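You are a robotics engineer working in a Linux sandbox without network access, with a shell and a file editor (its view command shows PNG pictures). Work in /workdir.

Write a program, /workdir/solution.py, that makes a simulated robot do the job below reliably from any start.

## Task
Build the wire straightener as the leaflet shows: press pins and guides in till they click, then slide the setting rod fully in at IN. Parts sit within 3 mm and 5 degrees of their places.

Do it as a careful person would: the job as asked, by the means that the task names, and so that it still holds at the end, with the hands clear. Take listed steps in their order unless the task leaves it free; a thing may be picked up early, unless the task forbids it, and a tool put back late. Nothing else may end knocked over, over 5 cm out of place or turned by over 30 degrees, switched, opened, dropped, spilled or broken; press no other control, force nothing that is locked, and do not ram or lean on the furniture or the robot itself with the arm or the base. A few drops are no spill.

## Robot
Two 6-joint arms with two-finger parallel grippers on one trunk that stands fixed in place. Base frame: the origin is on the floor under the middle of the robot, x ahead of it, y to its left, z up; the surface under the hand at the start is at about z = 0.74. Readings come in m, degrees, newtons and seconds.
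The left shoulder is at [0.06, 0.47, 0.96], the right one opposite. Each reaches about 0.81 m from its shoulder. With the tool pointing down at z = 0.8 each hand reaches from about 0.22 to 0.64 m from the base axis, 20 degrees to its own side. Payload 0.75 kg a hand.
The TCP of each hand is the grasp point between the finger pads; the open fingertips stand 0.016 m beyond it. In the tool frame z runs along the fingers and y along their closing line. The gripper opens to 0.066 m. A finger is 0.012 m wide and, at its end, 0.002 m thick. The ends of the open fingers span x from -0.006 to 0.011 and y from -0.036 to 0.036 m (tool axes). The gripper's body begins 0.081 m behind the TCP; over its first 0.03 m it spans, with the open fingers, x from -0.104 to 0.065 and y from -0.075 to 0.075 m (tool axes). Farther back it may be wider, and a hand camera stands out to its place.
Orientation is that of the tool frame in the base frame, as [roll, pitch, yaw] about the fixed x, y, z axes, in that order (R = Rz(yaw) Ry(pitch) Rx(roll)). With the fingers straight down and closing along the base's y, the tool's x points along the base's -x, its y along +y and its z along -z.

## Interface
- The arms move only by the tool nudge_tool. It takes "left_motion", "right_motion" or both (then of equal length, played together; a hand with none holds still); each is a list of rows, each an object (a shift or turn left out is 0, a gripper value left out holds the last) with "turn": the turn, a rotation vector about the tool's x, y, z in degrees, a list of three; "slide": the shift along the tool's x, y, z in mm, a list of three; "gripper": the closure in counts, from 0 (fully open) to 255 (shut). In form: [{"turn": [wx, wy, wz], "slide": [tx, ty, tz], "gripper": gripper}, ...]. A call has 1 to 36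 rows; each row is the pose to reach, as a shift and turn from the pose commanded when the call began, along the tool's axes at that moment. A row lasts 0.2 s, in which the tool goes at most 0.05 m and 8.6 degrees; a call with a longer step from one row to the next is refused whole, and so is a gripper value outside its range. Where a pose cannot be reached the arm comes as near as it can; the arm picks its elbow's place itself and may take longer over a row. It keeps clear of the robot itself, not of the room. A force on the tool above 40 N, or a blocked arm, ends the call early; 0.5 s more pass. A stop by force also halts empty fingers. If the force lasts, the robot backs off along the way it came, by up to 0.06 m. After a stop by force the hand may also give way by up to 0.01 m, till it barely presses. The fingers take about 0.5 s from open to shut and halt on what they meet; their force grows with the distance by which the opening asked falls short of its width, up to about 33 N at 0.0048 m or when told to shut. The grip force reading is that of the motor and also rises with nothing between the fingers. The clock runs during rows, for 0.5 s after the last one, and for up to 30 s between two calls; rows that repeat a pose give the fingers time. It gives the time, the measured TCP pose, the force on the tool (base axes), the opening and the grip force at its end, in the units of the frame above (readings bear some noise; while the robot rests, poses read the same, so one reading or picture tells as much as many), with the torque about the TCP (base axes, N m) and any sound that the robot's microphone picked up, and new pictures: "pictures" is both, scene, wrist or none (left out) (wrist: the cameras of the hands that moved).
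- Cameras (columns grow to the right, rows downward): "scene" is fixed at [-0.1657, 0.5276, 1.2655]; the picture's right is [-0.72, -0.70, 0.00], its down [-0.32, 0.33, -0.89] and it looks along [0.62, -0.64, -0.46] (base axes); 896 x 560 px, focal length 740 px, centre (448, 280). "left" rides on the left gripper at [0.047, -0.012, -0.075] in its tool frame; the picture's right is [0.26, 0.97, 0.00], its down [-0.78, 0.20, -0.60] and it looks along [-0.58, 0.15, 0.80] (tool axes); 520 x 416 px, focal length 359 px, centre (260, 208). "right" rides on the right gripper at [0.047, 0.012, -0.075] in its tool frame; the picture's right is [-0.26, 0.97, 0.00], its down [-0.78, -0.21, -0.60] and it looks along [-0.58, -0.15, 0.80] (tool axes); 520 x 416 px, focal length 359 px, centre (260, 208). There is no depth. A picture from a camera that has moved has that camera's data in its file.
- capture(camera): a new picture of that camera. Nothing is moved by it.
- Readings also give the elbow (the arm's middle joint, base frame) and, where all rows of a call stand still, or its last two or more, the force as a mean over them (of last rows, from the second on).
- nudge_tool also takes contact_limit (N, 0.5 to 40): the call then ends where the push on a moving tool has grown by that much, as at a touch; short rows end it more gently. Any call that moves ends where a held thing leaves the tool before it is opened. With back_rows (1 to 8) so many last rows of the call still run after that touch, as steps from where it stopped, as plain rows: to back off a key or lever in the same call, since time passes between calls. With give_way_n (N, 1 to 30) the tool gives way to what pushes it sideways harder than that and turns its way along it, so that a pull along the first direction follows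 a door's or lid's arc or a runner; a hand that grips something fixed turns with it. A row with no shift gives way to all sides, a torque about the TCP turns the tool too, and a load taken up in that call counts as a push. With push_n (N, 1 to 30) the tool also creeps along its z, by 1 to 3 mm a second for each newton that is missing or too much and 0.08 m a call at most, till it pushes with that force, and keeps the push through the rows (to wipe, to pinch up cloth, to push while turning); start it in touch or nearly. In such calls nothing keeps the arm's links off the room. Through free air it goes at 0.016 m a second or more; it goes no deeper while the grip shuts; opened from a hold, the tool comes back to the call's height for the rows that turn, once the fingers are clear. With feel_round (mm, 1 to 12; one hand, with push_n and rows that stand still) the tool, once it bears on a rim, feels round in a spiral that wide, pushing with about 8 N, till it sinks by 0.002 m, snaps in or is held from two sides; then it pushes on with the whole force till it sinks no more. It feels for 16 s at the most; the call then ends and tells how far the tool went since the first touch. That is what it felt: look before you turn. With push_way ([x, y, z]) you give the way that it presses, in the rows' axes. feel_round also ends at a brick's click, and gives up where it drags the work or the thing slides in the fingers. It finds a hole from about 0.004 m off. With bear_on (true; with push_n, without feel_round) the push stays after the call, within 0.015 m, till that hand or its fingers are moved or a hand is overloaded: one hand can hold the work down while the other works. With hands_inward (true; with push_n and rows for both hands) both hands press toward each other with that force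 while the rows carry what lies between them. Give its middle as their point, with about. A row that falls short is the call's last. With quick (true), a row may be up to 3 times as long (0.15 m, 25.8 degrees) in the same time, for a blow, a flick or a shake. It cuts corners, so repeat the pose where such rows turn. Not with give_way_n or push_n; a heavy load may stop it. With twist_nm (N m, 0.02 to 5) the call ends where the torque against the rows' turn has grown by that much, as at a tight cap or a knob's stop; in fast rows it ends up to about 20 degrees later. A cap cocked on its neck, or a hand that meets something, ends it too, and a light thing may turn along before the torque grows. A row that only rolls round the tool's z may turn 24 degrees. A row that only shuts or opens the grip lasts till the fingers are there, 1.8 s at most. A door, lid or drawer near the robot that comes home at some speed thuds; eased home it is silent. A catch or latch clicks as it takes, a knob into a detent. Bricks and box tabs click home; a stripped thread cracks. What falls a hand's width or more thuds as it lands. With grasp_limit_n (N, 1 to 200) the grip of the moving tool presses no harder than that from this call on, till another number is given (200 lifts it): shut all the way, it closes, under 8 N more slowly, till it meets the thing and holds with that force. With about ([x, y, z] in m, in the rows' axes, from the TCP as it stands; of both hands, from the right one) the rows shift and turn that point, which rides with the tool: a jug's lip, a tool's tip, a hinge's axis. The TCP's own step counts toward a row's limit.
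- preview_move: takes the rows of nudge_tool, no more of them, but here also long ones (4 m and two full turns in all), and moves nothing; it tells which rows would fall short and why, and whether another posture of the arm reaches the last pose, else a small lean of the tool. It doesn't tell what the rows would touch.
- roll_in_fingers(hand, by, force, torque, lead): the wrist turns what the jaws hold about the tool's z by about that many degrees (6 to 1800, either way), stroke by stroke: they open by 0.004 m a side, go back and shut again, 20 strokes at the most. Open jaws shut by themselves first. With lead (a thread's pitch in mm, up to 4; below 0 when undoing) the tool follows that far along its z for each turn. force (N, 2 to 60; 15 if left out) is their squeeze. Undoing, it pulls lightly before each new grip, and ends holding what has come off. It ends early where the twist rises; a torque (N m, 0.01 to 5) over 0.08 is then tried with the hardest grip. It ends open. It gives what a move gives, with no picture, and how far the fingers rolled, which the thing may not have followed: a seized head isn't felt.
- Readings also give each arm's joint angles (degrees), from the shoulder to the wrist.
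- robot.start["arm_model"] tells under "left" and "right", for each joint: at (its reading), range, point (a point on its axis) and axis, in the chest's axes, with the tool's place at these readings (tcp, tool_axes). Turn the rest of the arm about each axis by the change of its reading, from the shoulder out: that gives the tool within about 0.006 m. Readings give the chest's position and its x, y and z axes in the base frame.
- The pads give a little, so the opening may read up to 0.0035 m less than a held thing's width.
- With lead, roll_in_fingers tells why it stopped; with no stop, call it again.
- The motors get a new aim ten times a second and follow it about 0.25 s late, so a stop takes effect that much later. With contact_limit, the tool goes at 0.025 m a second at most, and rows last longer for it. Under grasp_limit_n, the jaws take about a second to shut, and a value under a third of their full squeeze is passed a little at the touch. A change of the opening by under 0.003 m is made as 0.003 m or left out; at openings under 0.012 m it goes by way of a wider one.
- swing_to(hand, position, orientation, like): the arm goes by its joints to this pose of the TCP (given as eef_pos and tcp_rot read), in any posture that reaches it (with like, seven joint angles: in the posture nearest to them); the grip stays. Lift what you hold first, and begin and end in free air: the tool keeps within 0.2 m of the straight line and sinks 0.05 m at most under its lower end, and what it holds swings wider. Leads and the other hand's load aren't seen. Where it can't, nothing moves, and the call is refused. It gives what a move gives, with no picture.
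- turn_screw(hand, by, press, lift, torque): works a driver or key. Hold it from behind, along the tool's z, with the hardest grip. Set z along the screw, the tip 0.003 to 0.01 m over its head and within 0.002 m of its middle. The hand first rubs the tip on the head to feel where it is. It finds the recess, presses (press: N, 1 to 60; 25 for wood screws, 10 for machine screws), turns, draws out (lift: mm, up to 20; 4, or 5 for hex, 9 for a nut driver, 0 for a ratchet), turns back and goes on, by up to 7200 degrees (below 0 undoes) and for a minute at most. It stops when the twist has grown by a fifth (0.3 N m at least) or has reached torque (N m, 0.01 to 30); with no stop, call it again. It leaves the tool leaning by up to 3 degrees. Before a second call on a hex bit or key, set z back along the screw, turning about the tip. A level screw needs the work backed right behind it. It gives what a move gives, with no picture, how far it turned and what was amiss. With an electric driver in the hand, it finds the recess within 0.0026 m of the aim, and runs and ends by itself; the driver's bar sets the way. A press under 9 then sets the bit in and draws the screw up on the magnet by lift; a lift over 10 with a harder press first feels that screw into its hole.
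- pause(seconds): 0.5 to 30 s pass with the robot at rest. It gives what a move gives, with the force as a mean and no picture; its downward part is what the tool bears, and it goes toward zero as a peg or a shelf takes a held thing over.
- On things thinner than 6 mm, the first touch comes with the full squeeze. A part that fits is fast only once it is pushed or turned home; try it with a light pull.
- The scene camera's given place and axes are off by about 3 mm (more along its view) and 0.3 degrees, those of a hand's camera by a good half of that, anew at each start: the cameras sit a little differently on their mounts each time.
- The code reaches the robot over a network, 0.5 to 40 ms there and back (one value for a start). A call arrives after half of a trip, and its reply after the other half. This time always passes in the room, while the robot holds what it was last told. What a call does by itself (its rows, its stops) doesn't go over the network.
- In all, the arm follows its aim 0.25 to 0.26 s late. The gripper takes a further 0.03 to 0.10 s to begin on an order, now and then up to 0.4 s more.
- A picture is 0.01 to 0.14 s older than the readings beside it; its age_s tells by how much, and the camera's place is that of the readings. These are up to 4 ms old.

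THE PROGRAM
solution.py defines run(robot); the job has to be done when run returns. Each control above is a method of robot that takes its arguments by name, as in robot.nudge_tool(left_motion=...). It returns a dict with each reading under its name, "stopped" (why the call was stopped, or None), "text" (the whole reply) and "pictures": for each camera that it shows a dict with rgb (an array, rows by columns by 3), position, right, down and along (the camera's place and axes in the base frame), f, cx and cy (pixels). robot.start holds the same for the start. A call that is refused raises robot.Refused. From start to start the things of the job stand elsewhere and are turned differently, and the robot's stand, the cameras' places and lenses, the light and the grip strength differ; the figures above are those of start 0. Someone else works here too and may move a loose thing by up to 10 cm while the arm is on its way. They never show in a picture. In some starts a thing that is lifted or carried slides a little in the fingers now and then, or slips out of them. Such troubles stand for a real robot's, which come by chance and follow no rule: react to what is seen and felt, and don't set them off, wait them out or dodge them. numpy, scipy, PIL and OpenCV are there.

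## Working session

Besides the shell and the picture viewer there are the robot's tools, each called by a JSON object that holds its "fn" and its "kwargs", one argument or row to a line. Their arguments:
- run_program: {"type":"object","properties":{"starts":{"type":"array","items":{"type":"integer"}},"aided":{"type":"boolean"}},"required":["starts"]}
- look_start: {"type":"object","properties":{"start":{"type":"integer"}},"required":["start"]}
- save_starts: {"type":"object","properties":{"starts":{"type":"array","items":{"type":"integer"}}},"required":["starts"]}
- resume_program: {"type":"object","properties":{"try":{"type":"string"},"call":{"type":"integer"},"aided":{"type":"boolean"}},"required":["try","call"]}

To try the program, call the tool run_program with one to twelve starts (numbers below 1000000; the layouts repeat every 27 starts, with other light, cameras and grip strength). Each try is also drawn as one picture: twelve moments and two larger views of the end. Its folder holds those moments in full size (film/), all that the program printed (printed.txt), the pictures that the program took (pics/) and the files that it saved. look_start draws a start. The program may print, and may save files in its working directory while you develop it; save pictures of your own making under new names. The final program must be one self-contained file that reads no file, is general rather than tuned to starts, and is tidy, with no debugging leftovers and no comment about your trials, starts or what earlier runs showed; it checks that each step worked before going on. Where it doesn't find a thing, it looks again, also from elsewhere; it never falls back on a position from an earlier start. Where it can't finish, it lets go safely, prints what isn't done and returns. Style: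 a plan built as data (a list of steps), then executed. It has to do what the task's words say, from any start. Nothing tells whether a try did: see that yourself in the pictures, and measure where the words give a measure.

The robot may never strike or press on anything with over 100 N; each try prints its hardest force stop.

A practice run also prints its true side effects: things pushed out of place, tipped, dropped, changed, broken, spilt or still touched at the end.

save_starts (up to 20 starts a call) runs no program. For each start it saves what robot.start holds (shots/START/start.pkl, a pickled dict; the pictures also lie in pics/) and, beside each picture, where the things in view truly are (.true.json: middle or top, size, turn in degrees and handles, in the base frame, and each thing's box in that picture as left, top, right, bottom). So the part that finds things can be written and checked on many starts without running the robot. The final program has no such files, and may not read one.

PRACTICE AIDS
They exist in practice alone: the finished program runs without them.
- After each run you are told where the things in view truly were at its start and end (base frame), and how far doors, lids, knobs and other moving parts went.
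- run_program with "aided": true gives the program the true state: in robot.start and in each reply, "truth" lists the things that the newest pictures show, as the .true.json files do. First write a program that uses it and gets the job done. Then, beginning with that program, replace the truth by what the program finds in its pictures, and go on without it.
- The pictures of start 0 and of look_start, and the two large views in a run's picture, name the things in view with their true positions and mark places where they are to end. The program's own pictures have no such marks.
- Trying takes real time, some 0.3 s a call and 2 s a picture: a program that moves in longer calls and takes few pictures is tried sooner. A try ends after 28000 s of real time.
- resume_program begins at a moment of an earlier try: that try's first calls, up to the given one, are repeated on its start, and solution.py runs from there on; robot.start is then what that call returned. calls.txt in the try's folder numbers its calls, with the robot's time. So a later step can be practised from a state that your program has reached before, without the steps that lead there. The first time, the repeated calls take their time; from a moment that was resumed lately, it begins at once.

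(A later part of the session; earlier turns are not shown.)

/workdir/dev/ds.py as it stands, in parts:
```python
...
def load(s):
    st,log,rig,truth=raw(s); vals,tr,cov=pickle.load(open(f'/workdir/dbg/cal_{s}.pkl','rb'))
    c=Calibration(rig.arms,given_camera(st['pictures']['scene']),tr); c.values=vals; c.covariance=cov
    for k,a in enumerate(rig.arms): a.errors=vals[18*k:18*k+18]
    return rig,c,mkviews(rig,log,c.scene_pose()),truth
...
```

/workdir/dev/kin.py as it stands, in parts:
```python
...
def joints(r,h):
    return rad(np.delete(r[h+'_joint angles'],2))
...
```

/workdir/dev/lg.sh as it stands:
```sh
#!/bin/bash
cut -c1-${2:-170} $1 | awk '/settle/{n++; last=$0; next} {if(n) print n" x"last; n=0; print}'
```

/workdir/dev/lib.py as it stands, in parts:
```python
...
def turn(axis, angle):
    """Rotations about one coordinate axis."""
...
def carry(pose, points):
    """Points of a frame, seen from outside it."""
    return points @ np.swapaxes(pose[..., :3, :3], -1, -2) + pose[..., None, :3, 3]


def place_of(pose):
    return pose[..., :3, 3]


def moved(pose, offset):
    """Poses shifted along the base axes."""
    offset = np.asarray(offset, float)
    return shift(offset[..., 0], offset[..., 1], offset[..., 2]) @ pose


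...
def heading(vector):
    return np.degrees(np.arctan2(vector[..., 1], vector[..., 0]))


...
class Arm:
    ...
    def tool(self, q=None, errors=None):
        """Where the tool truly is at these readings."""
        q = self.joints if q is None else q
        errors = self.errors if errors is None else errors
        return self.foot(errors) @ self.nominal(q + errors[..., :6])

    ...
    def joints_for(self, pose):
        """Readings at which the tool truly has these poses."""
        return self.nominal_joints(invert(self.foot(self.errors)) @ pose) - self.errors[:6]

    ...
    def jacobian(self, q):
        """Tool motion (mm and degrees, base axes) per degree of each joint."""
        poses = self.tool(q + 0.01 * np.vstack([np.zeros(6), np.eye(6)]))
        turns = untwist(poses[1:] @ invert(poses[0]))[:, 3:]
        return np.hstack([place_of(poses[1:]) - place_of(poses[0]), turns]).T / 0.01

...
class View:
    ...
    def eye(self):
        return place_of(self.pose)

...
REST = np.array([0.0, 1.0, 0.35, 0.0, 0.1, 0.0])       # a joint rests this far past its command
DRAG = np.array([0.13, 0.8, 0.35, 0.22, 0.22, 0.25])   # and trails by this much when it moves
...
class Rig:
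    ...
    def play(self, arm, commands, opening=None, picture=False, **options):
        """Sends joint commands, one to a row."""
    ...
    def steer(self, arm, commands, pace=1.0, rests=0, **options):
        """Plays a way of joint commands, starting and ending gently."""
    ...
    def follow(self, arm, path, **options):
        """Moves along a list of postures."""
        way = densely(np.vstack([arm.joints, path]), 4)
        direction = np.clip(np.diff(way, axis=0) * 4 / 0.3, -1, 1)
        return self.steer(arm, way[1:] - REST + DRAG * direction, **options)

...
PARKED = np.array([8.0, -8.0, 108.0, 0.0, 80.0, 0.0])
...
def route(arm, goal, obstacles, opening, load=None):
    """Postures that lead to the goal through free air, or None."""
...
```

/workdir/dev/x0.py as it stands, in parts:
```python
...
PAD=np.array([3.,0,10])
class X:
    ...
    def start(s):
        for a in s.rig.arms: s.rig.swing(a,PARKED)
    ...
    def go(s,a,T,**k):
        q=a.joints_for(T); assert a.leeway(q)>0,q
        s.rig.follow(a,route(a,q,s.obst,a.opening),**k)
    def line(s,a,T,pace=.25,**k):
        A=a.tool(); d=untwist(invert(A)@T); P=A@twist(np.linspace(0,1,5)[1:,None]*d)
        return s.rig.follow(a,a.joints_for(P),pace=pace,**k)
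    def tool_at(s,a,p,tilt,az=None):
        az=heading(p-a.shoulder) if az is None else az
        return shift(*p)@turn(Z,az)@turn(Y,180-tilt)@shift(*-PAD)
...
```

```bash
cd /workdir; dev/lg.sh runs/010_start10/log.txt 220
```

```text
found bush [578.25 283.66 765.99] 0.7471095178506845
3 x  settle [0.12 0.58 0.75]
grip 0 14.9 31.1
in hand bush shift [-0.4   0.01  0.01] turn [ 0.2   0.14 -0.16] 0.83 63
in hand bush shift [-0.35 -0.   -0.01] turn [ 0.19  0.05 -0.15] 0.78 63
6 x  settle [-0.08 -0.41] -2.7 ang 0.3
aimed at [ 0.64 -0.08  2.72] F [ 0.4 -0.3 -0.9] dq [-0.1   1.56  0.71 -0.54  0.72  0.2 ] w 14.9 
sh0 at [ 0.81 -1.7  -0.54] F [-6.4  6.3  4.1] dq [-0.11  0.65  0.04  0.    0.62 -0.25] w 14.9 
sh2 at [ 1.41 -2.27 -0.51] F [0.8 0.1 2.4] dq [-0.11  0.52  0.11  0.01  0.23 -0.25] w 14.9 
sh4 at [ 1.38 -2.39 -0.51] F [-5.1  5.   4.5] dq [-0.12  0.38  0.06  0.09  0.25 -0.24] w 14.9 
down at [ 1.72 -2.62 -0.5 ] F [-8.7  7.6  6.3] dq [-0.    0.23  0.42  0.    0.47  0.  ] w 14.9 
push3 at [ 2.22 -2.99 -0.46] F [-3.7  3.6  8.7] dq [-0.01 -0.27  0.32  0.18 -0.59 -0.22] w 14.9 
grip 24 23.8 0.2
found roller [476.91 118.1  747.49] 0.8321014553817184
3 x  settle [ 0.49 -0.16  0.8 ]
grip 0 33.0 30.7
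in hand roller shift [-0.09  0.08  0.68] turn [ 0.01 -0.34 -0.  ] 0.77 83
in hand roller shift [0.08 0.13 0.65] turn [ 0.35 -0.15 -0.28] 0.75 82
5 x  settle [ 0.05 -0.38] -3.3 ang 0.1
aimed at [ 0.58 -0.16  3.31] F [-4.2  2.7 -2.3] dq [-0.1   1.81  0.54 -0.32  0.76  0.37] w 33.0 
sh0 at [ 0.69 -1.56  0.77] F [-6.3  6.6  4.6] dq [-0.09  0.21  0.68  0.11 -0.05 -0.3 ] w 33.0 
sh2 at [ 0.95 -1.9   0.78] F [-12.   10.8   6.2] dq [-0.14  0.19  0.39  0.4   0.11 -0.49] w 33.0 
sh4 at [ 1.18 -2.12  0.8 ] F [-1.8  1.9  6.2] dq [-0.14  0.05  0.38  0.41 -0.01 -0.49] w 33.0 
down at [ 5.98 -5.84 -1.67] F [-3.2  2.5 11.6] dq [-0.03 -0.81  0.28  0.05 -0.29 -0.08] w 33.0 
push3 at [ 5.31 -5.59 -4.41] F [-6.3  4.8 12.4] dq [ 0.03 -0.99 -0.21 -0.03 -0.72 -0.02] w 33.0 
grip 42 41.9 0.2
found pin [ 520.43 -138.    764.  ] 0.6799029359348917
4 x  settle [-0.03 -0.52  0.32]
grip 0 20.5 31.0
in hand pin shift [-0.43  0.2   0.06] turn [ 0.32  0.06 -0.25] 0.68 65
in hand pin shift [-0.35  0.21  0.18] turn [ 0.27  0.16 -0.22] 0.75 65
8 x  settle [-0.05  0.34] -4.1 ang 0.5
aimed at [0.81 0.38 4.1 ] F [14.  12.3 -4.5] dq [-0.08  2.46  0.44 -0.01 -0.06 -0.04] w 20.5 
sh0 at [-0.27 -2.18 -2.63] F [-0.6 -0.8  2.6] dq [-0.14  0.32  0.58 -0.13  0.04 -0.17] w 20.5 
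sh2 at [-0.03 -2.42 -2.82] F [-9.4 -8.6  4.8] dq [-0.13  0.17  0.58 -0.31  0.02 -0.02] w 20.5 
sh4 at [ 1.34 -3.69 -4.01] F [-8.  -9.   4.8] dq [-0.32  0.17  0.49 -0.15 -0.05 -0.13] w 20.5 
down at [  8.69  -8.08 -16.46] F [-3.  -2.7  6.8] dq [-0.6  -0.18  0.06 -0.36  0.35 -0.02] w 20.5 
push3 at [  9.1   -7.68 -16.47] F [-0.9 -2.6  9.9] dq [-0.68 -0.54 -0.38 -0.02 -0.28 -0.46] w 20.5 
grip 30 30.4 0.1
grip 0 0.0 24.1
touch at [-1.64  0.08 -9.95] F [-3.  -3.1  2.1] dq [ 0.12  0.35  0.66 -0.12  0.26  0.28] w 0.0 
press3 at [ -2.46  -4.53 -18.3 ] F [-2.5 -3.   4.7] dq [-0.37  0.23 -0.02  0.11 -0.04 -0.25] w 0.0 
press6 at [ -2.58 -10.42 -25.53] F [-2.4 -4.9  6.4] dq [-0.71  0.09  0.11 -0.15 -0.34  0.1 ] w 0.0 
press10 at [ -2.7  -11.29 -26.54] F [ 9.7  6.3 10.9] dq [-0.8  -0.45 -0.27 -0.09 -0.91 -0.17] w 0.0 
press14 at [ -3.66 -11.7  -26.58] F [ 9.3  5.9 13. ] dq [-0.83 -1.06 -0.81  0.08 -1.08 -0.46] w 0.0 
press18 at [ -4.81 -12.57 -26.9 ] F [ 3.6  2.8 19. ] dq [-0.83 -1.82 -0.92 -0.05 -1.6  -0.22] w 0.0 
press22 at [ -6.19 -13.23 -26.85] F [ 2.6 -0.3 19.6] dq [-0.81 -2.43 -1.53 -0.21 -1.46 -0.07] w 0.0 
press26 at [ -6.28 -13.25 -26.96] F [ 6.8  4.5 25.6] dq [-0.86 -3.03 -1.88 -0.1  -2.14 -0.45] w 0.0 
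press30 at [ -6.38 -13.37 -26.95] F [17.8 13.  28.7] dq [-0.84 -3.61 -2.34 -0.43 -2.7   0.15] w 0.0 
found guide [ 532.77 -202.76  769.2 ] 0.6878116937150877
4 x  settle [0.05 0.69 0.81]
grip 0 17.2 31.2
in hand guide shift [-0.14  0.1  -0.34] turn [ 0.51 -2.28 -0.1 ] 0.73 57
in hand guide shift [-0.34  0.2  -0.07] turn [ 0.21 -3.16 -0.07] 0.66 57
5 x  settle [ 0.04 -0.12] -2.4 ang 0.4
aimed at [0.5  0.56 2.36] F [ 1.9  0.8 -2. ] dq [ 0.02  1.62  1.06 -0.19 -0.08 -0.2 ] w 17.2 
sh0 at [-0.47  0.66 -2.79] F [-9.4 -6.2  1.9] dq [ 0.01  0.66  0.66  0.03  0.17 -0.16] w 17.2 
sh2 at [-0.47  0.8  -3.09] F [-5.  -2.8  2.2] dq [-0.01  0.53  0.69  0.32  0.11 -0.52] w 17.2 
sh4 at [-0.15  1.14 -4.29] F [-0.9 -1.6  2.2] dq [-0.02  0.55  0.59  0.55 -0.04 -0.75] w 17.2 
down at [ 0.29  1.13 -4.87] F [-1.2 -1.3  5.2] dq [-0.04  0.17  0.57 -0.06  0.26  0.21] w 17.2 
push3 at [-0.31  0.74 -7.97] F [-3.6 -1.2  3.4] dq [ 0.06  0.02  0.18  0.15 -0.18  0.36] w 17.2 
grip 26 26.1 0.0
grip 0 0.0 22.9
touch at [ 1.87  2.9  -0.12] F [-9.9 -6.2 10.5] dq [-0.05 -0.22  0.01  0.93  0.49 -1.12] w 0.0 
press3 at [ 1.97  3.   -0.22] F [-3.9 -3.5  8.3] dq [ 0.11 -0.2   0.35 -0.19 -0.26  0.26] w 0.0 
press6 at [ 1.89  2.8  -0.41] F [-1.8 -1.1 11.8] dq [ 0.11 -0.66  0.14 -0.43 -0.93  0.53] w 0.0 
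press10 at [ 0.79  2.02 -1.39] F [-2.5 -3.  14.8] dq [ 0.07 -1.14 -0.58 -0.32 -0.79  0.46] w 0.0 ['heard: snap']
press14 at [ 0.79  2.   -1.5 ] F [ 5.3  3.8 18.7] dq [-0.02 -1.7  -0.97  0.16 -1.53 -0.28] w 0.0 
press18 at [ 0.47  1.75 -1.52] F [ 3.5  3.1 20.8] dq [-0.02 -2.29 -1.44  0.02 -2.04  0.05] w 0.0 
press22 at [ 0.27  1.47 -1.54] F [ 3.6  3.1 25.9] dq [-0.07 -2.85 -1.95  0.1  -2.5  -0.34] w 0.0 
press26 at [-0.16  1.09 -1.65] F [10.   7.7 29.4] dq [-0.05 -3.42 -2.47 -0.27 -2.85  0.26] w 0.0 
press30 at [-0.54  0.74 -1.7 ] F [13.7 11.8 32.6] dq [-0.14 -3.97 -3.04  0.11 -3.1  -0.01] w 0.0 
grip 66 65.69999999999999 0.1
```

```bash
cd /workdir; cat > dev/k3.py <<'E'
from ds import *
r,c,V,t=load(10); S=pickle.load(open('/workdir/runs/010_start10/st.pkl','rb')); D=[];T=[]
for tag,h,cmd,q,w in S:
    a=r.arms[h=='right']; J=a.jacobian(q); J=np.vstack([J[:3]/1000*180/np.pi,J[3:]]); D.append(q-cmd); T.append(J.T@w)
D=np.array(D);T=np.array(T)
for j in range(6):
    A=np.c_[D[:,j],np.ones(len(D))]; c=np.linalg.lstsq(A,T[:,j],rcond=None)[0]; print(j,c,np.std(T[:,j]-A@c).round(2))
E
(cd dev; python3 k3.py)
cat > solution.py <<'E'
import sys; sys.path.insert(0,'/workdir/dev')
from x0 import *
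def run(robot):
    x=X(robot); x.start(); rig=x.rig; out=[]; rng=np.random.default_rng(0)
    def rec(a,*tag): out.append((tag,a.hand,a.command.copy(),a.joints.copy(),np.delete(rig.reply[a.hand+'_joint angles'],2)))
    for a,p,tilt,daz in((x.L,(560,0,900),38,0),(x.R,(520,-80,900),20,25),(x.L,(500,100,900),25,-35)):
        p=np.array(p,float); T0=x.tool_at(a,p,tilt,heading(p-a.shoulder)+daz); x.go(a,moved(T0,[0,0,30]))
        for rep in range(3):
            T=moved(T0,rng.normal(size=3)*3); qs=lambda z:a.joints_for(moved(T,[0,0,z]))
            # A: stepwise closed loop
            x.line(a,moved(T,[0,0,25])); x.line(a,moved(T,[0,0,12])); rec(a,'A',12,qs(12)); z=12
            for k in range(7):
                rig.play(a,(a.command+qs(z-2)-qs(z)+.5*(qs(z)-a.joints))[None]); z-=2; rec(a,'A',z,qs(z))
            # B: recentre and ramp the shoulder
            x.line(a,moved(T,[0,0,25])); x.line(a,moved(T,[0,0,6])); rec(a,'B',-1,qs(6))
            c=a.joints-REST; c[1]=a.command[1]; rig.play(a,c[None]); rec(a,'B',0,qs(6))
            for k in range(3):
                rig.play(a,a.command+np.outer([.5,1],np.eye(6)[1])*.22); rec(a,'B',k+1,qs(6))
            # C: decaying dither about the goal
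            for z in(6,3,0):
                amp=np.array([1.8,1.8,-1.6,-1.6,1.3,1.3,-1.,-1.,.7,.7,-.4,-.4,0])[:,None]*DRAG*[1.3,1,1.3,1.5,1.5,1.5]
                rig.play(a,qs(z)-REST+amp); rec(a,'C',z,qs(z))
            # D: the same descent again and again
            if rep==0:
              for z in(0,0,0,-1.5,-3,-4.5):
                rig.steer(a,qs(25)-REST+DRAG*np.sign(qs(25)-qs(0))+[-.6,0,0,-1.2,0,-1.2],pace=.4); x.line(a,moved(T,[0,0,z]),pace=.15); rec(a,'D',z,qs(z))
        rig.follow(a,route(a,PARKED,x.obst,66))
    pickle.dump(out,open('servo.pkl','wb'))
E
```

```text
0 [1.44 0.07] 0.48
1 [ 4.75 -4.26] 1.69
2 [ 5.25 -2.63] 1.54
3 [ 0.1  -0.06] 0.12
4 [2.15 0.1 ] 0.77
5 [ 0.05 -0.03] 0.04
```

{"fn": "run_program", "kwargs": {
  "starts": [10]
}}

```text
start 10: the program ran to its end; ended at 292 s after 206 calls; force stops 0; side effects: none; picture: runs/011_start10/film.png
truly, at the start (base frame, m): orange straightener bed middle [0.587, 0.048, 0.751], turned -117.0 degrees; long bronze bush middle [0.472, 0.06, 0.75], turned -101.0 degrees; white grooved roller middle [0.343, 0.195, 0.763], turned 93.0 degrees; long bronze bush middle [0.555, 0.332, 0.75], turned -96.0 degrees; white grooved roller middle [0.319, 0.02, 0.747], turned 97.0 degrees; long bronze bush middle [0.506, 0.283, 0.766], turned 16.0 degrees; white grooved roller middle [0.635, 0.323, 0.747], turned -114.0 degrees; long bronze bush middle [0.574, 0.282, 0.766], turned 96.0 degrees; white grooved roller middle [0.312, 0.096, 0.747], turned 4.0 degrees; long bronze bush middle [0.617, 0.242, 0.766], turned -159.0 degrees; white grooved roller middle [0.473, 0.116, 0.747], turned -11.0 degrees; red-handled setting rod middle [0.391, 0.041, 0.77], turned -180.0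 degrees; steel axle pin middle [0.329, -0.064, 0.749], turned 86.0 degrees; steel axle pin middle [0.408, -0.229, 0.764], turned -176.0 degrees; steel axle pin middle [0.464, -0.029, 0.749], turned -158.0 degrees; steel axle pin middle [0.469, -0.217, 0.764], turned -64.0 degrees
truly, at the end (base frame, m): orange straightener bed middle [0.587, 0.048, 0.751], turned -117.0 degrees; long bronze bush middle [0.472, 0.06, 0.75], turned -101.0 degrees; white grooved roller middle [0.343, 0.195, 0.763], turned 93.0 degrees; long bronze bush middle [0.555, 0.332, 0.75], turned -96.0 degrees; long bronze bush middle [0.506, 0.283, 0.766], turned 16.0 degrees; white grooved roller middle [0.635, 0.323, 0.747], turned -114.0 degrees; long bronze bush middle [0.574, 0.282, 0.766], turned 96.0 degrees; white grooved roller middle [0.312, 0.096, 0.747], turned 4.0 degrees; long bronze bush middle [0.617, 0.242, 0.766], turned -159.0 degrees; white grooved roller middle [0.473, 0.116, 0.747], turned -11.0 degrees; red-handled setting rod middle [0.391, 0.041, 0.77], turned -180.0 degrees; steel axle pin middle [0.408, -0.229, 0.764], turned -176.0 degrees; steel axle pin middle [0.464, -0.029, 0.749], turned -158.0 degrees; steel axle pin middle [0.469, -0.217, 0.764], turned -64.0 degrees; flanged bronze bush middle [0.37, -0.403, 0.754], turned -84.0 degrees; yellow timer cam middle [0.429, -0.401, 0.763], turned -72.0 degrees
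```

```bash
cd /workdir/dev; cat > k4.py <<'E'
from x0 import *
import sys
r,c,V,t=load(10); out=pickle.load(open(sys.argv[1],'rb')); last=None
for (k,z,goal),h,cmd,q,qr in out:
    a=r.arms[h=='right']; G=a.tool(goal); e=carry(a.tool(q),PAD[None])[0]-carry(G,PAD[None])[0]
    e=turn(Z,-heading(place_of(G)-a.shoulder))[:3,:3]@e
    if k!=last: print(); print(k,end=' ')
    print('(%.1f %.1f %.1f)'%tuple(e),end=' '); last=k
E
python3 k4.py ../runs/011_start10/servo.pkl
```

```text
A (0.1 -1.4 0.0) (0.1 -1.3 -0.3) (0.3 -1.1 -0.1) (0.7 -0.7 0.3) (-0.2 -0.2 -1.8) (0.2 0.1 0.1) (-1.1 0.7 -3.5) (-0.3 0.7 -0.7) 
B (-1.3 0.7 -3.8) (-1.5 0.4 -5.3) (-2.3 0.7 -7.1) (-2.0 0.3 -6.7) (-2.9 0.6 -7.7) 
C (-0.2 -1.2 -0.6) (-1.2 -1.9 -5.8) (0.3 -0.5 -4.2) 
D (0.3 0.9 2.4) (0.1 -0.4 1.5) (-0.1 1.4 1.1) (-0.1 1.0 3.8) (0.4 0.8 2.2) (0.4 1.5 0.9) 
A (-0.6 1.0 -8.0) (-0.7 0.9 -6.0) (-0.5 -0.3 -5.0) (-0.4 -0.5 -2.8) (-0.4 -0.5 -1.0) (-0.4 -0.2 1.3) (-1.2 0.5 3.6) (-0.6 0.8 7.0) 
B (0.7 0.5 4.5) (-0.1 0.3 2.8) (-0.1 0.4 2.7) (-0.3 0.4 0.9) (-0.1 0.3 -0.5) 
C (-1.2 -1.2 -3.9) (-0.7 1.7 -5.6) (-2.1 -2.2 -11.9) 
A (0.4 0.2 -0.7) (0.3 -0.0 -0.6) (-0.3 -1.4 -1.0) (-0.6 -0.0 -3.6) (-0.6 -0.0 -1.6) (-0.4 0.1 0.7) (-0.0 1.1 3.2) (0.6 1.5 3.6) 
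B (-1.5 0.9 -2.0) (-1.9 0.6 -4.5) (-2.3 0.6 -4.8) (-2.3 0.8 -5.0) (-1.8 0.7 -6.3) 
C (0.1 0.7 -5.4) (-0.5 0.1 -10.1) (-0.3 -0.8 -5.7) 
A (0.9 -0.2 2.0) (0.4 -0.4 0.6) (-0.8 -0.3 -1.4) (-2.2 1.0 0.2) (0.3 -0.3 2.6) (2.0 -0.3 4.7) (1.5 0.2 1.5) (-0.4 0.1 -1.5) 
B (0.0 -0.8 2.9) (-0.6 -0.9 2.6) (-0.1 -1.3 2.5) (0.9 -1.1 2.2) (-0.0 -1.0 -1.0) 
C (-0.9 -1.6 -2.0) (-0.9 -0.7 -3.9) (-2.4 0.8 -3.9) 
D (-0.1 -0.9 -0.1) (1.1 -0.6 2.1) (1.2 -0.9 3.5) (-0.3 -1.0 1.7) (0.2 -0.8 2.4) (-0.0 -1.5 3.1) 
A (-0.1 -2.0 1.7) (-0.0 -1.5 1.8) (-0.1 -0.0 1.7) (0.2 0.6 1.9) (0.5 2.6 3.1) (0.2 0.7 -0.0) (0.1 -0.6 0.5) (-0.4 -0.5 -0.4) 
B (0.4 -1.1 3.1) (0.3 -1.1 2.9) (0.6 -1.3 2.4) (0.7 -1.5 1.3) (-0.6 -1.2 -2.6) 
C (-0.4 0.4 -3.9) (0.9 -1.7 0.3) (-1.3 -1.0 -4.9) 
A (1.2 0.6 2.6) (0.4 0.4 0.1) (0.5 -0.1 1.4) (0.1 -0.1 0.3) (-0.1 -0.5 2.0) (-1.2 -0.1 -1.1) (-1.4 -0.3 0.3) (1.3 0.7 2.3) 
B (0.8 -0.3 3.7) (0.6 0.0 2.8) (0.9 0.0 3.0) (-0.4 -0.3 -0.8) (0.2 -0.4 -0.7) 
C (-0.6 -0.6 -1.1) (-1.2 0.6 -7.1) (1.5 0.6 -0.0) 
A (0.1 0.4 2.6) (0.1 0.2 1.9) (-0.5 -0.1 -1.5) (-0.7 0.7 -0.2) (-0.0 1.3 0.7) (1.2 1.2 1.6) (1.1 -1.9 1.3) (-0.2 -1.3 0.0) 
B (-0.2 0.5 2.8) (-0.2 0.5 2.4) (-0.6 0.7 -0.7) (-0.8 0.5 -3.7) (-1.3 0.2 -7.1) 
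C (-1.7 1.4 -3.3) (-0.1 -0.5 0.1) (-0.8 0.2 -4.8) 
D (0.3 2.2 -0.1) (0.7 0.5 -2.3) (-0.3 0.4 -0.1) (0.9 0.8 -1.4) (-0.7 1.4 -1.2) (0.1 -0.1 -1.3) 
A (-1.1 2.0 -1.9) (-0.8 0.5 0.4) (1.0 0.3 -0.3) (-0.7 -0.1 -0.2) (-0.6 -0.2 1.9) (0.1 -0.4 4.2) (1.7 0.3 4.3) (0.4 0.3 2.3) 
B (0.3 1.0 4.1) (-0.2 0.8 3.7) (-0.2 0.8 3.6) (0.1 0.9 2.1) (-0.1 1.9 -0.9) 
C (-1.0 0.5 -3.9) (-1.2 -0.5 -3.1) (-0.1 -1.8 -4.7) 
A (-0.2 0.1 3.6) (-0.4 0.2 1.9) (-1.4 -0.8 -3.2) (0.4 -0.9 -1.2) (0.7 -0.3 -0.3) (0.3 0.0 0.2) (-0.2 0.2 0.1) (-0.2 0.2 0.3) 
B (0.9 1.3 3.1) (0.9 1.6 1.9) (0.9 1.7 1.8) (0.6 1.1 0.4) (0.5 0.9 -0.1) 
C (-0.8 0.8 -3.8) (-1.5 1.8 -4.2) (-0.2 1.3 0.4) 
```

```bash
cd /workdir; ls; ls src dev runs; wc -l src/*.py; cat src/a_geometry.py src/b_arm.py
```

```text
dbg
dev
mont.py
pics
rect.py
runs
shots
solution.py
src
start0
dev:
__pycache__
an1.py
an2.py
an3.py
an4.py
build.py
cal0.py
cal1.py
cal2.py
ds.py
k1.py
k2.py
k3.py
k4.py
kin.py
lg.sh
lib.py
m1.py
m2.py
m3.py
m4.py
m5.py
mkcal.py
rig.py
s1.py
t1.py
t1b.py
tab.py
v1.py
v2.py
v3.py
v4.py
x0.py

runs:
003_start8
004_start6
005_start14
005_start21
005_start6
005_start9
006_start9
007_start21
007_start6
008_start0
008_start1
008_start10
008_start16
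008_start20
008_start25
008_start4
008_start7
008_start8
009_start25
010_start10
011_start10

src:
a_geometry.py
b_arm.py
c_view.py
d_calib.py
e_models.py
f_motion.py
g_survey.py
  196 src/a_geometry.py
  163 src/b_arm.py
  174 src/c_view.py
  108 src/d_calib.py
  196 src/e_models.py
   99 src/f_motion.py
   48 src/g_survey.py
  984 total
"""Builds the wire straightener: bushes, rollers, axle pins, wire guides, setting rod.

The robot first calibrates its arms and cameras on the marks of the two kit trays and
maps the bench.  It then works through a list of steps.  Every step looks at its part,
plans a grip that suits both ends of the move (with a stop on the bench or a change of
hands where none does), measures the part in the fingers, sets it in and checks it.

Lengths are in mm and angles in degrees; poses are 4 x 4 matrices in the base frame.
"""
from dataclasses import dataclass, field
from functools import cached_property

import cv2
import numpy as np
from scipy.spatial import ConvexHull
from scipy.spatial.transform import Rotation

cv2.setNumThreads(1)

X, Y, Z = 0, 1, 2
UP = np.array([0.0, 0.0, 1.0])
BENCH = 740.0


class Setback(Exception):
    """A move did not go as planned; the step has to look again and start over."""


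# ------------------------------------------------------------------ geometry

def turn(axis, angle):
    """Rotations about one coordinate axis."""
    angle = np.radians(angle)
    pose = np.tile(np.eye(4), np.shape(angle) + (1, 1))
    i, j = (axis + 1) % 3, (axis + 2) % 3
    pose[..., i, i] = pose[..., j, j] = np.cos(angle)
    pose[..., j, i] = np.sin(angle)
    pose[..., i, j] = -np.sin(angle)
    return pose


def shift(x=0.0, y=0.0, z=0.0):
    """Translations."""
    offset = np.stack(np.broadcast_arrays(x, y, z), -1)
    pose = np.tile(np.eye(4), offset.shape[:-1] + (1, 1))
    pose[..., :3, 3] = offset
    return pose


def twist(motion):
    """Poses from a shift and a rotation vector, six numbers each."""
    motion = np.asarray(motion, float)
    pose = shift(motion[..., 0], motion[..., 1], motion[..., 2])
    turns = Rotation.from_rotvec(motion[..., 3:].reshape(-1, 3), degrees=True)
    pose[..., :3, :3] = turns.as_matrix().reshape(motion.shape[:-1] + (3, 3))
    return pose


def untwist(pose):
    """The six numbers of poses."""
    turns = Rotation.from_matrix(pose[..., :3, :3].reshape(-1, 3, 3)).as_rotvec(degrees=True)
    return np.concatenate([pose[..., :3, 3], turns.reshape(pose.shape[:-2] + (3,))], -1)


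def invert(pose):
    result = np.zeros_like(pose)
    result[..., :3, :3] = np.swapaxes(pose[..., :3, :3], -1, -2)
    result[..., :3, 3:] = -result[..., :3, :3] @ pose[..., :3, 3:]
    result[..., 3, 3] = 1.0
    return result


def carry(pose, points):
    """Points of a frame, seen from outside it."""
    return points @ np.swapaxes(pose[..., :3, :3], -1, -2) + pose[..., None, :3, 3]


def place_of(pose):
    return pose[..., :3, 3]


def moved(pose, offset):
    """Poses shifted along the base axes."""
    offset = np.asarray(offset, float)
    return shift(offset[..., 0], offset[..., 1], offset[..., 2]) @ pose


def flat_pose(x, y, z, yaw):
    return shift(x, y, z) @ turn(Z, yaw)


def heading(vector):
    return np.degrees(np.arctan2(vector[..., 1], vector[..., 0]))


def length(vector):
    return np.linalg.norm(vector, axis=-1)


def unit(vector):
    return vector / (length(vector)[..., None] + 1e-12)


def angle_between(a, b):
    return np.degrees(np.arccos(np.clip((unit(a) * unit(b)).sum(-1), -1, 1)))


def wrapped(angle):
    return (angle + 180.0) % 360.0 - 180.0


def combinations(*ranges):
    """Every combination of the values, as one flat array per range."""
    return [grid.ravel() for grid in np.meshgrid(*ranges, indexing="ij")]


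class Solid:
    """A convex body, for tests of clearance and of sight."""

    def __init__(self, corners, planes=None):
        self.corners = np.asarray(corners, float)
        if planes is None:
            planes = np.unique(ConvexHull(self.corners).equations.round(5), axis=0)
        self.planes = planes
        self.centre = self.corners.mean(0)
        self.radius = length(self.corners - self.centre).max()

    def at(self, pose):
        return Solid(carry(pose, self.corners), self.planes @ invert(pose))

    def distance(self, points):
        """How far points lie outside; never more than the true distance."""
        return (points @ self.planes[:, :3].T + self.planes[:, 3]).max(-1)

    def hides(self, eye, points, grow=0.0):
        """Which points the body hides from the eye."""
        start = points @ self.planes[:, :3].T + self.planes[:, 3] - grow
        rate = (eye - points) @ self.planes[:, :3].T
        crossing = -start / np.where(abs(rate) < 1e-9, 1e-9, rate)
        enter = np.where(rate < -1e-9, crossing, 0.0).max(-1)
        leave = np.where(rate < -1e-9, 1.0, crossing).min(-1)
        return np.maximum(enter, 0.0) < np.minimum(leave, 1.0)


def box(xs, ys, zs):
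    return Solid(np.stack(combinations(xs, ys, zs), -1))


def drum(radius, zs, sides=16):
    angle, z = combinations(np.arange(sides) * 2 * np.pi / sides, zs)
    return Solid(np.stack([radius * np.cos(angle), radius * np.sin(angle), z], -1))


class Shape:
    """Solids that move together, with points on their surface."""

    def __init__(self, points, solids):
        self.points, self.solids = points, solids
        self.centre = (points.min(0) + points.max(0)) / 2
        self.radius = length(points - self.centre).max()

    def gaps(self, poses, obstacles, enough=30.0):
        """The least gap to the obstacles at each pose; exact only between zero and `enough`."""
        gaps = np.full(len(poses), enough)
        middles = carry(poses, self.centre[None])[:, 0]
        for obstacle in obstacles:
            near = np.flatnonzero((obstacle.distance(middles) < self.radius + gaps) & (gaps > -3))
            if near.size:
                gap = obstacle.distance(carry(poses[near], self.points)).min(-1)
                if obstacle.radius < 100:
                    close = gap < 20
                    corners = carry(invert(poses[near[close]]), obstacle.corners)
                    for solid in self.solids:
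                        gap[close] = np.minimum(gap[close], solid.distance(corners).min(-1))
                gaps[near] = np.minimum(gaps[near], gap)
        return gaps


def solve(residuals, spread, start=None, tolerance=0.5, rounds=4):
    """Robust least squares about zero with the given prior spreads.

    `residuals` maps rows of unknowns to rows of residuals in pixels.
    Returns the unknowns, their covariance and the last residuals.
    """
    spread = np.asarray(spread, float)
    x = np.zeros(len(spread)) if start is None else np.array(start, float)
    probes = np.vstack([np.zeros(len(x)), 0.01 * np.eye(len(x))])
    for _ in range(rounds):
        values = residuals(x + probes)
        now, slopes = values[0], (values[1:] - values[0]) / 0.01
        weights = 1.0 / (tolerance ** 2 + now ** 2)
        information = (slopes * weights) @ slopes.T + np.diag(spread ** -2)
        step = np.linalg.solve(information, slopes @ (weights * now) + x / spread ** 2)
        x -= step
    return x, np.linalg.inv(information), now - step @ slopes


# ------------------------------------------------------------------ the arms

OPEN = 66.0
JOINT_RANGE = np.array([[-60, 110], [-60, 68], [24, 150], [-125, 125], [14, 118], [-170, 170]])
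ERROR_SPREAD = np.array([0.6, 0.8, 0.8, 2.5, 2.5, 2.5,       # joint zeros
                         5.0, 5.0, 5.0, 0.5, 0.5, 0.5,       # the arm's foot
                         1.6, 1.6, 1.6, 0.25, 0.25, 0.25])   # the camera's mount
BENCH_MIDDLE = shift(480.0, 0.0, BENCH)

# Sections of a finger from its tip back: z, lowest and highest x, inner and outer y.
FINGER = np.array([[16, -2, 8.5, 0, 2.5], [0, -7, 11.5, 0.5, 9], [-35, -22, 19, 2.5, 25],
                   [-50, -31, 28, 3, 29], [-76, -31, 28, 3, 29]])
FINGER_PIECES = [[Solid([[x, side * y, z] for z, x0, x1, y0, y1 in sections
                         for x in (x0, x1) for y in (y0, y1)])
                  for sections in (FINGER[:3], FINGER[2:])] for side in (1, -1)]


def read_pose(reply, hand):
    pose = shift(*(1000.0 * np.array(reply[hand + "_eef_pos"])))
    pose[:3, :3] = Rotation.from_euler("xyz", reply[hand + "_tcp_rot"], degrees=True).as_matrix()
    return pose


def given_camera(picture):
    pose = shift(*(1000.0 * np.array(picture["position"])))
    axes = np.stack([picture["right"], picture["down"], picture["along"]], -1)
    pose[:3, :3] = Rotation.from_matrix(axes).as_matrix()
    return pose


def lattice(xs, ys, zs):
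    return np.stack(combinations(xs, ys, zs), -1).astype(float)


class Arm:
    """Kinematics and shape of one arm, with the errors that calibration finds."""

    def __init__(self, hand, start):
        self.hand = hand
        self.sign = 1 if hand == "right" else -1
        model = start["arm_model"][hand]
        points = 1000.0 * np.array(model["point"])
        self.shoulder = points[1] + 1000.0 * np.array(start["chest position"])
        upper = points[3] - points[1]
        self.upper = length(upper)
        self.crook = angle_between(upper, UP) - model["at"][1]
        self.fore = length(points[5] - points[3])
        self.reach = length(1000.0 * np.array(model["tcp"]) - points[5])
        self.mount = invert(read_pose(start, hand)) @ given_camera(start["pictures"][hand])
        self.errors = np.zeros(18)
        near, far = sorted([-2 * self.sign, 30 * self.sign])
        self.body = [box((-35, 26), (-76, 76), (-112, -74)),
                     Solid([[x, y, z] for y in (near, far) for x, z in
                            ((20, -82), (20, -90), (51, -71), (65, -84), (50, -98))]),
                     Solid([[x, y, z] for y in (-25, 25) for x, z in
                            ((-35, -105), (-35, -130), (-94, -87), (-110, -116), (-70, -137))]),
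                     box((-42, 25), (-25, 25), (-200, -112))]
        self.body_shape = Shape(np.vstack([lattice((-35, 26), np.linspace(-76, 76, 9), (-74, -112)),
                                           lattice((-94, -65), (-25, -8, 8, 25), (-87,)),
                                           lattice((51,), np.linspace(near, far, 3), (-71,)),
                                           *[solid.corners for solid in self.body[1:3]]]), self.body[:3])
        self.joints = np.zeros(6)
        self.command = np.zeros(6)
        self.opening = OPEN

    def frames(self, q):
        """Frames of the upper arm, the forearm and the tool for joint angles."""
        waist = shift(*self.shoulder) @ turn(Z, self.sign * q[..., 0])
        upper = waist @ turn(Y, q[..., 1] + self.crook)
        fore = upper @ shift(z=self.upper) @ turn(Y, q[..., 2] - self.crook)
        wrist = fore @ shift(z=self.fore) @ turn(Z, self.sign * q[..., 3]) @ turn(Y, q[..., 4])
        return upper, fore, wrist @ turn(Z, self.sign * q[..., 5]) @ shift(z=self.reach)

    def nominal(self, q):
        """The tool pose that the robot reads at these joint angles."""
        return self.frames(q)[2]

    def nominal_joints(self, pose):
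        """Joint angles for poses as the robot reads them; NaN where out of reach."""
        wrist = place_of(pose) - self.reach * pose[..., :3, Z] - self.shoulder
        cosine = ((wrist ** 2).sum(-1) - self.upper ** 2 - self.fore ** 2) / (2 * self.upper * self.fore)
        bend = np.arccos(np.where(abs(cosine) <= 1, cosine, np.nan))
        lean = np.degrees(np.arctan2(length(wrist[..., :2]), wrist[..., 2])
                          - np.arctan2(self.fore * np.sin(bend), self.upper + self.fore * cosine))
        bend = np.degrees(bend)
        rest = invert(turn(Z, heading(wrist)) @ turn(Y, lean + bend)) @ pose
        return np.stack([self.sign * heading(wrist), lean - self.crook, bend + self.crook,
                         self.sign * heading(rest[..., :3, Z]),
                         np.degrees(np.arccos(np.clip(rest[..., 2, 2], -1, 1))),
                         self.sign * np.degrees(np.arctan2(rest[..., 2, 1], -rest[..., 2, 0]))], -1)

    @staticmethod
    def foot(errors):
        return BENCH_MIDDLE @ twist(errors[..., 6:12]) @ invert(BENCH_MIDDLE)

    def tool(self, q=None, errors=None):
        """Where the tool truly is at these readings."""
        q = self.joints if q is None else q
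        errors = self.errors if errors is None else errors
        return self.foot(errors) @ self.nominal(q + errors[..., :6])

    def camera(self, q=None, errors=None):
        errors = self.errors if errors is None else errors
        return self.tool(q, errors) @ self.lens(errors)

    def lens(self, errors=None):
        """The camera's pose in the tool frame."""
        return self.mount @ twist((self.errors if errors is None else errors)[..., 12:])

    def joints_for(self, pose):
        """Readings at which the tool truly has these poses."""
        return self.nominal_joints(invert(self.foot(self.errors)) @ pose) - self.errors[:6]

    @staticmethod
    def leeway(q):
        """Degrees left to the nearest end of the working range; negative beyond it."""
        room = np.minimum(q - JOINT_RANGE[:, 0], JOINT_RANGE[:, 1] - q).min(-1)
        return np.nan_to_num(room, nan=-99.0)

    def jacobian(self, q):
        """Tool motion (mm and degrees, base axes) per degree of each joint."""
        poses = self.tool(q + 0.01 * np.vstack([np.zeros(6), np.eye(6)]))
        turns = untwist(poses[1:] @ invert(poses[0]))[:, 3:]
        return np.hstack([place_of(poses[1:]) - place_of(poses[0]), turns]).T / 0.01

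    @staticmethod
    def finger_points(opening):
        """Points on the edges of both fingers, in the tool frame."""
        zs = np.array([16, 12, 8, 4, 0, -6, -13, -22, -35, -50, -62])
        x0, x1, y0, y1 = (np.interp(-zs, -FINGER[:, 0], FINGER[:, k]) for k in range(1, 5))
        return np.vstack([np.stack([x, side * (opening / 2 + y), zs], -1) for side in (1, -1)
                          for x, y in ((x0, y0), (x1, y0), (x0, y1), (x1, y1), ((x0 + x1) / 2, y1))])

    def fingers(self, opening):
        """The fingers as solids in the tool frame."""
        return [piece.at(shift(y=side * opening / 2))
                for side, pieces in zip((1, -1), FINGER_PIECES) for piece in pieces]

    def gaps(self, poses, opening, obstacles):
        """The least gap between the hand and the obstacles at each tool pose."""
        fingers = Shape(self.finger_points(opening), self.fingers(opening))
        return np.minimum(fingers.gaps(poses, obstacles), self.body_shape.gaps(poses, obstacles) - 2.0)

    def can_take(self, q, leeway=0.0):
        """Which postures lie within the joints' ranges and keep the hand off the forearm."""
        fine = self.leeway(q) >= leeway
        _, fore, tool = self.frames(q[fine])
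        corners = carry(invert(fore) @ tool, self.body[2].corners)
        fine[fine] = ((length(corners[..., :2]) > 50) | (corners[..., Z] > self.fore + 20)).all(-1)
        return fine

    def solids(self, q=None):
        """The whole arm as solids in the base frame."""
        q = self.joints if q is None else q
        upper, fore, _ = self.frames(q + self.errors[:6])
        tool = self.tool(q)
        return ([solid.at(tool) for solid in self.fingers(self.opening) + self.body]
                + [LINK.at(upper), LINK.at(fore)])


LINK = box((-45, 45), (-45, 45), (-30, 335))
```

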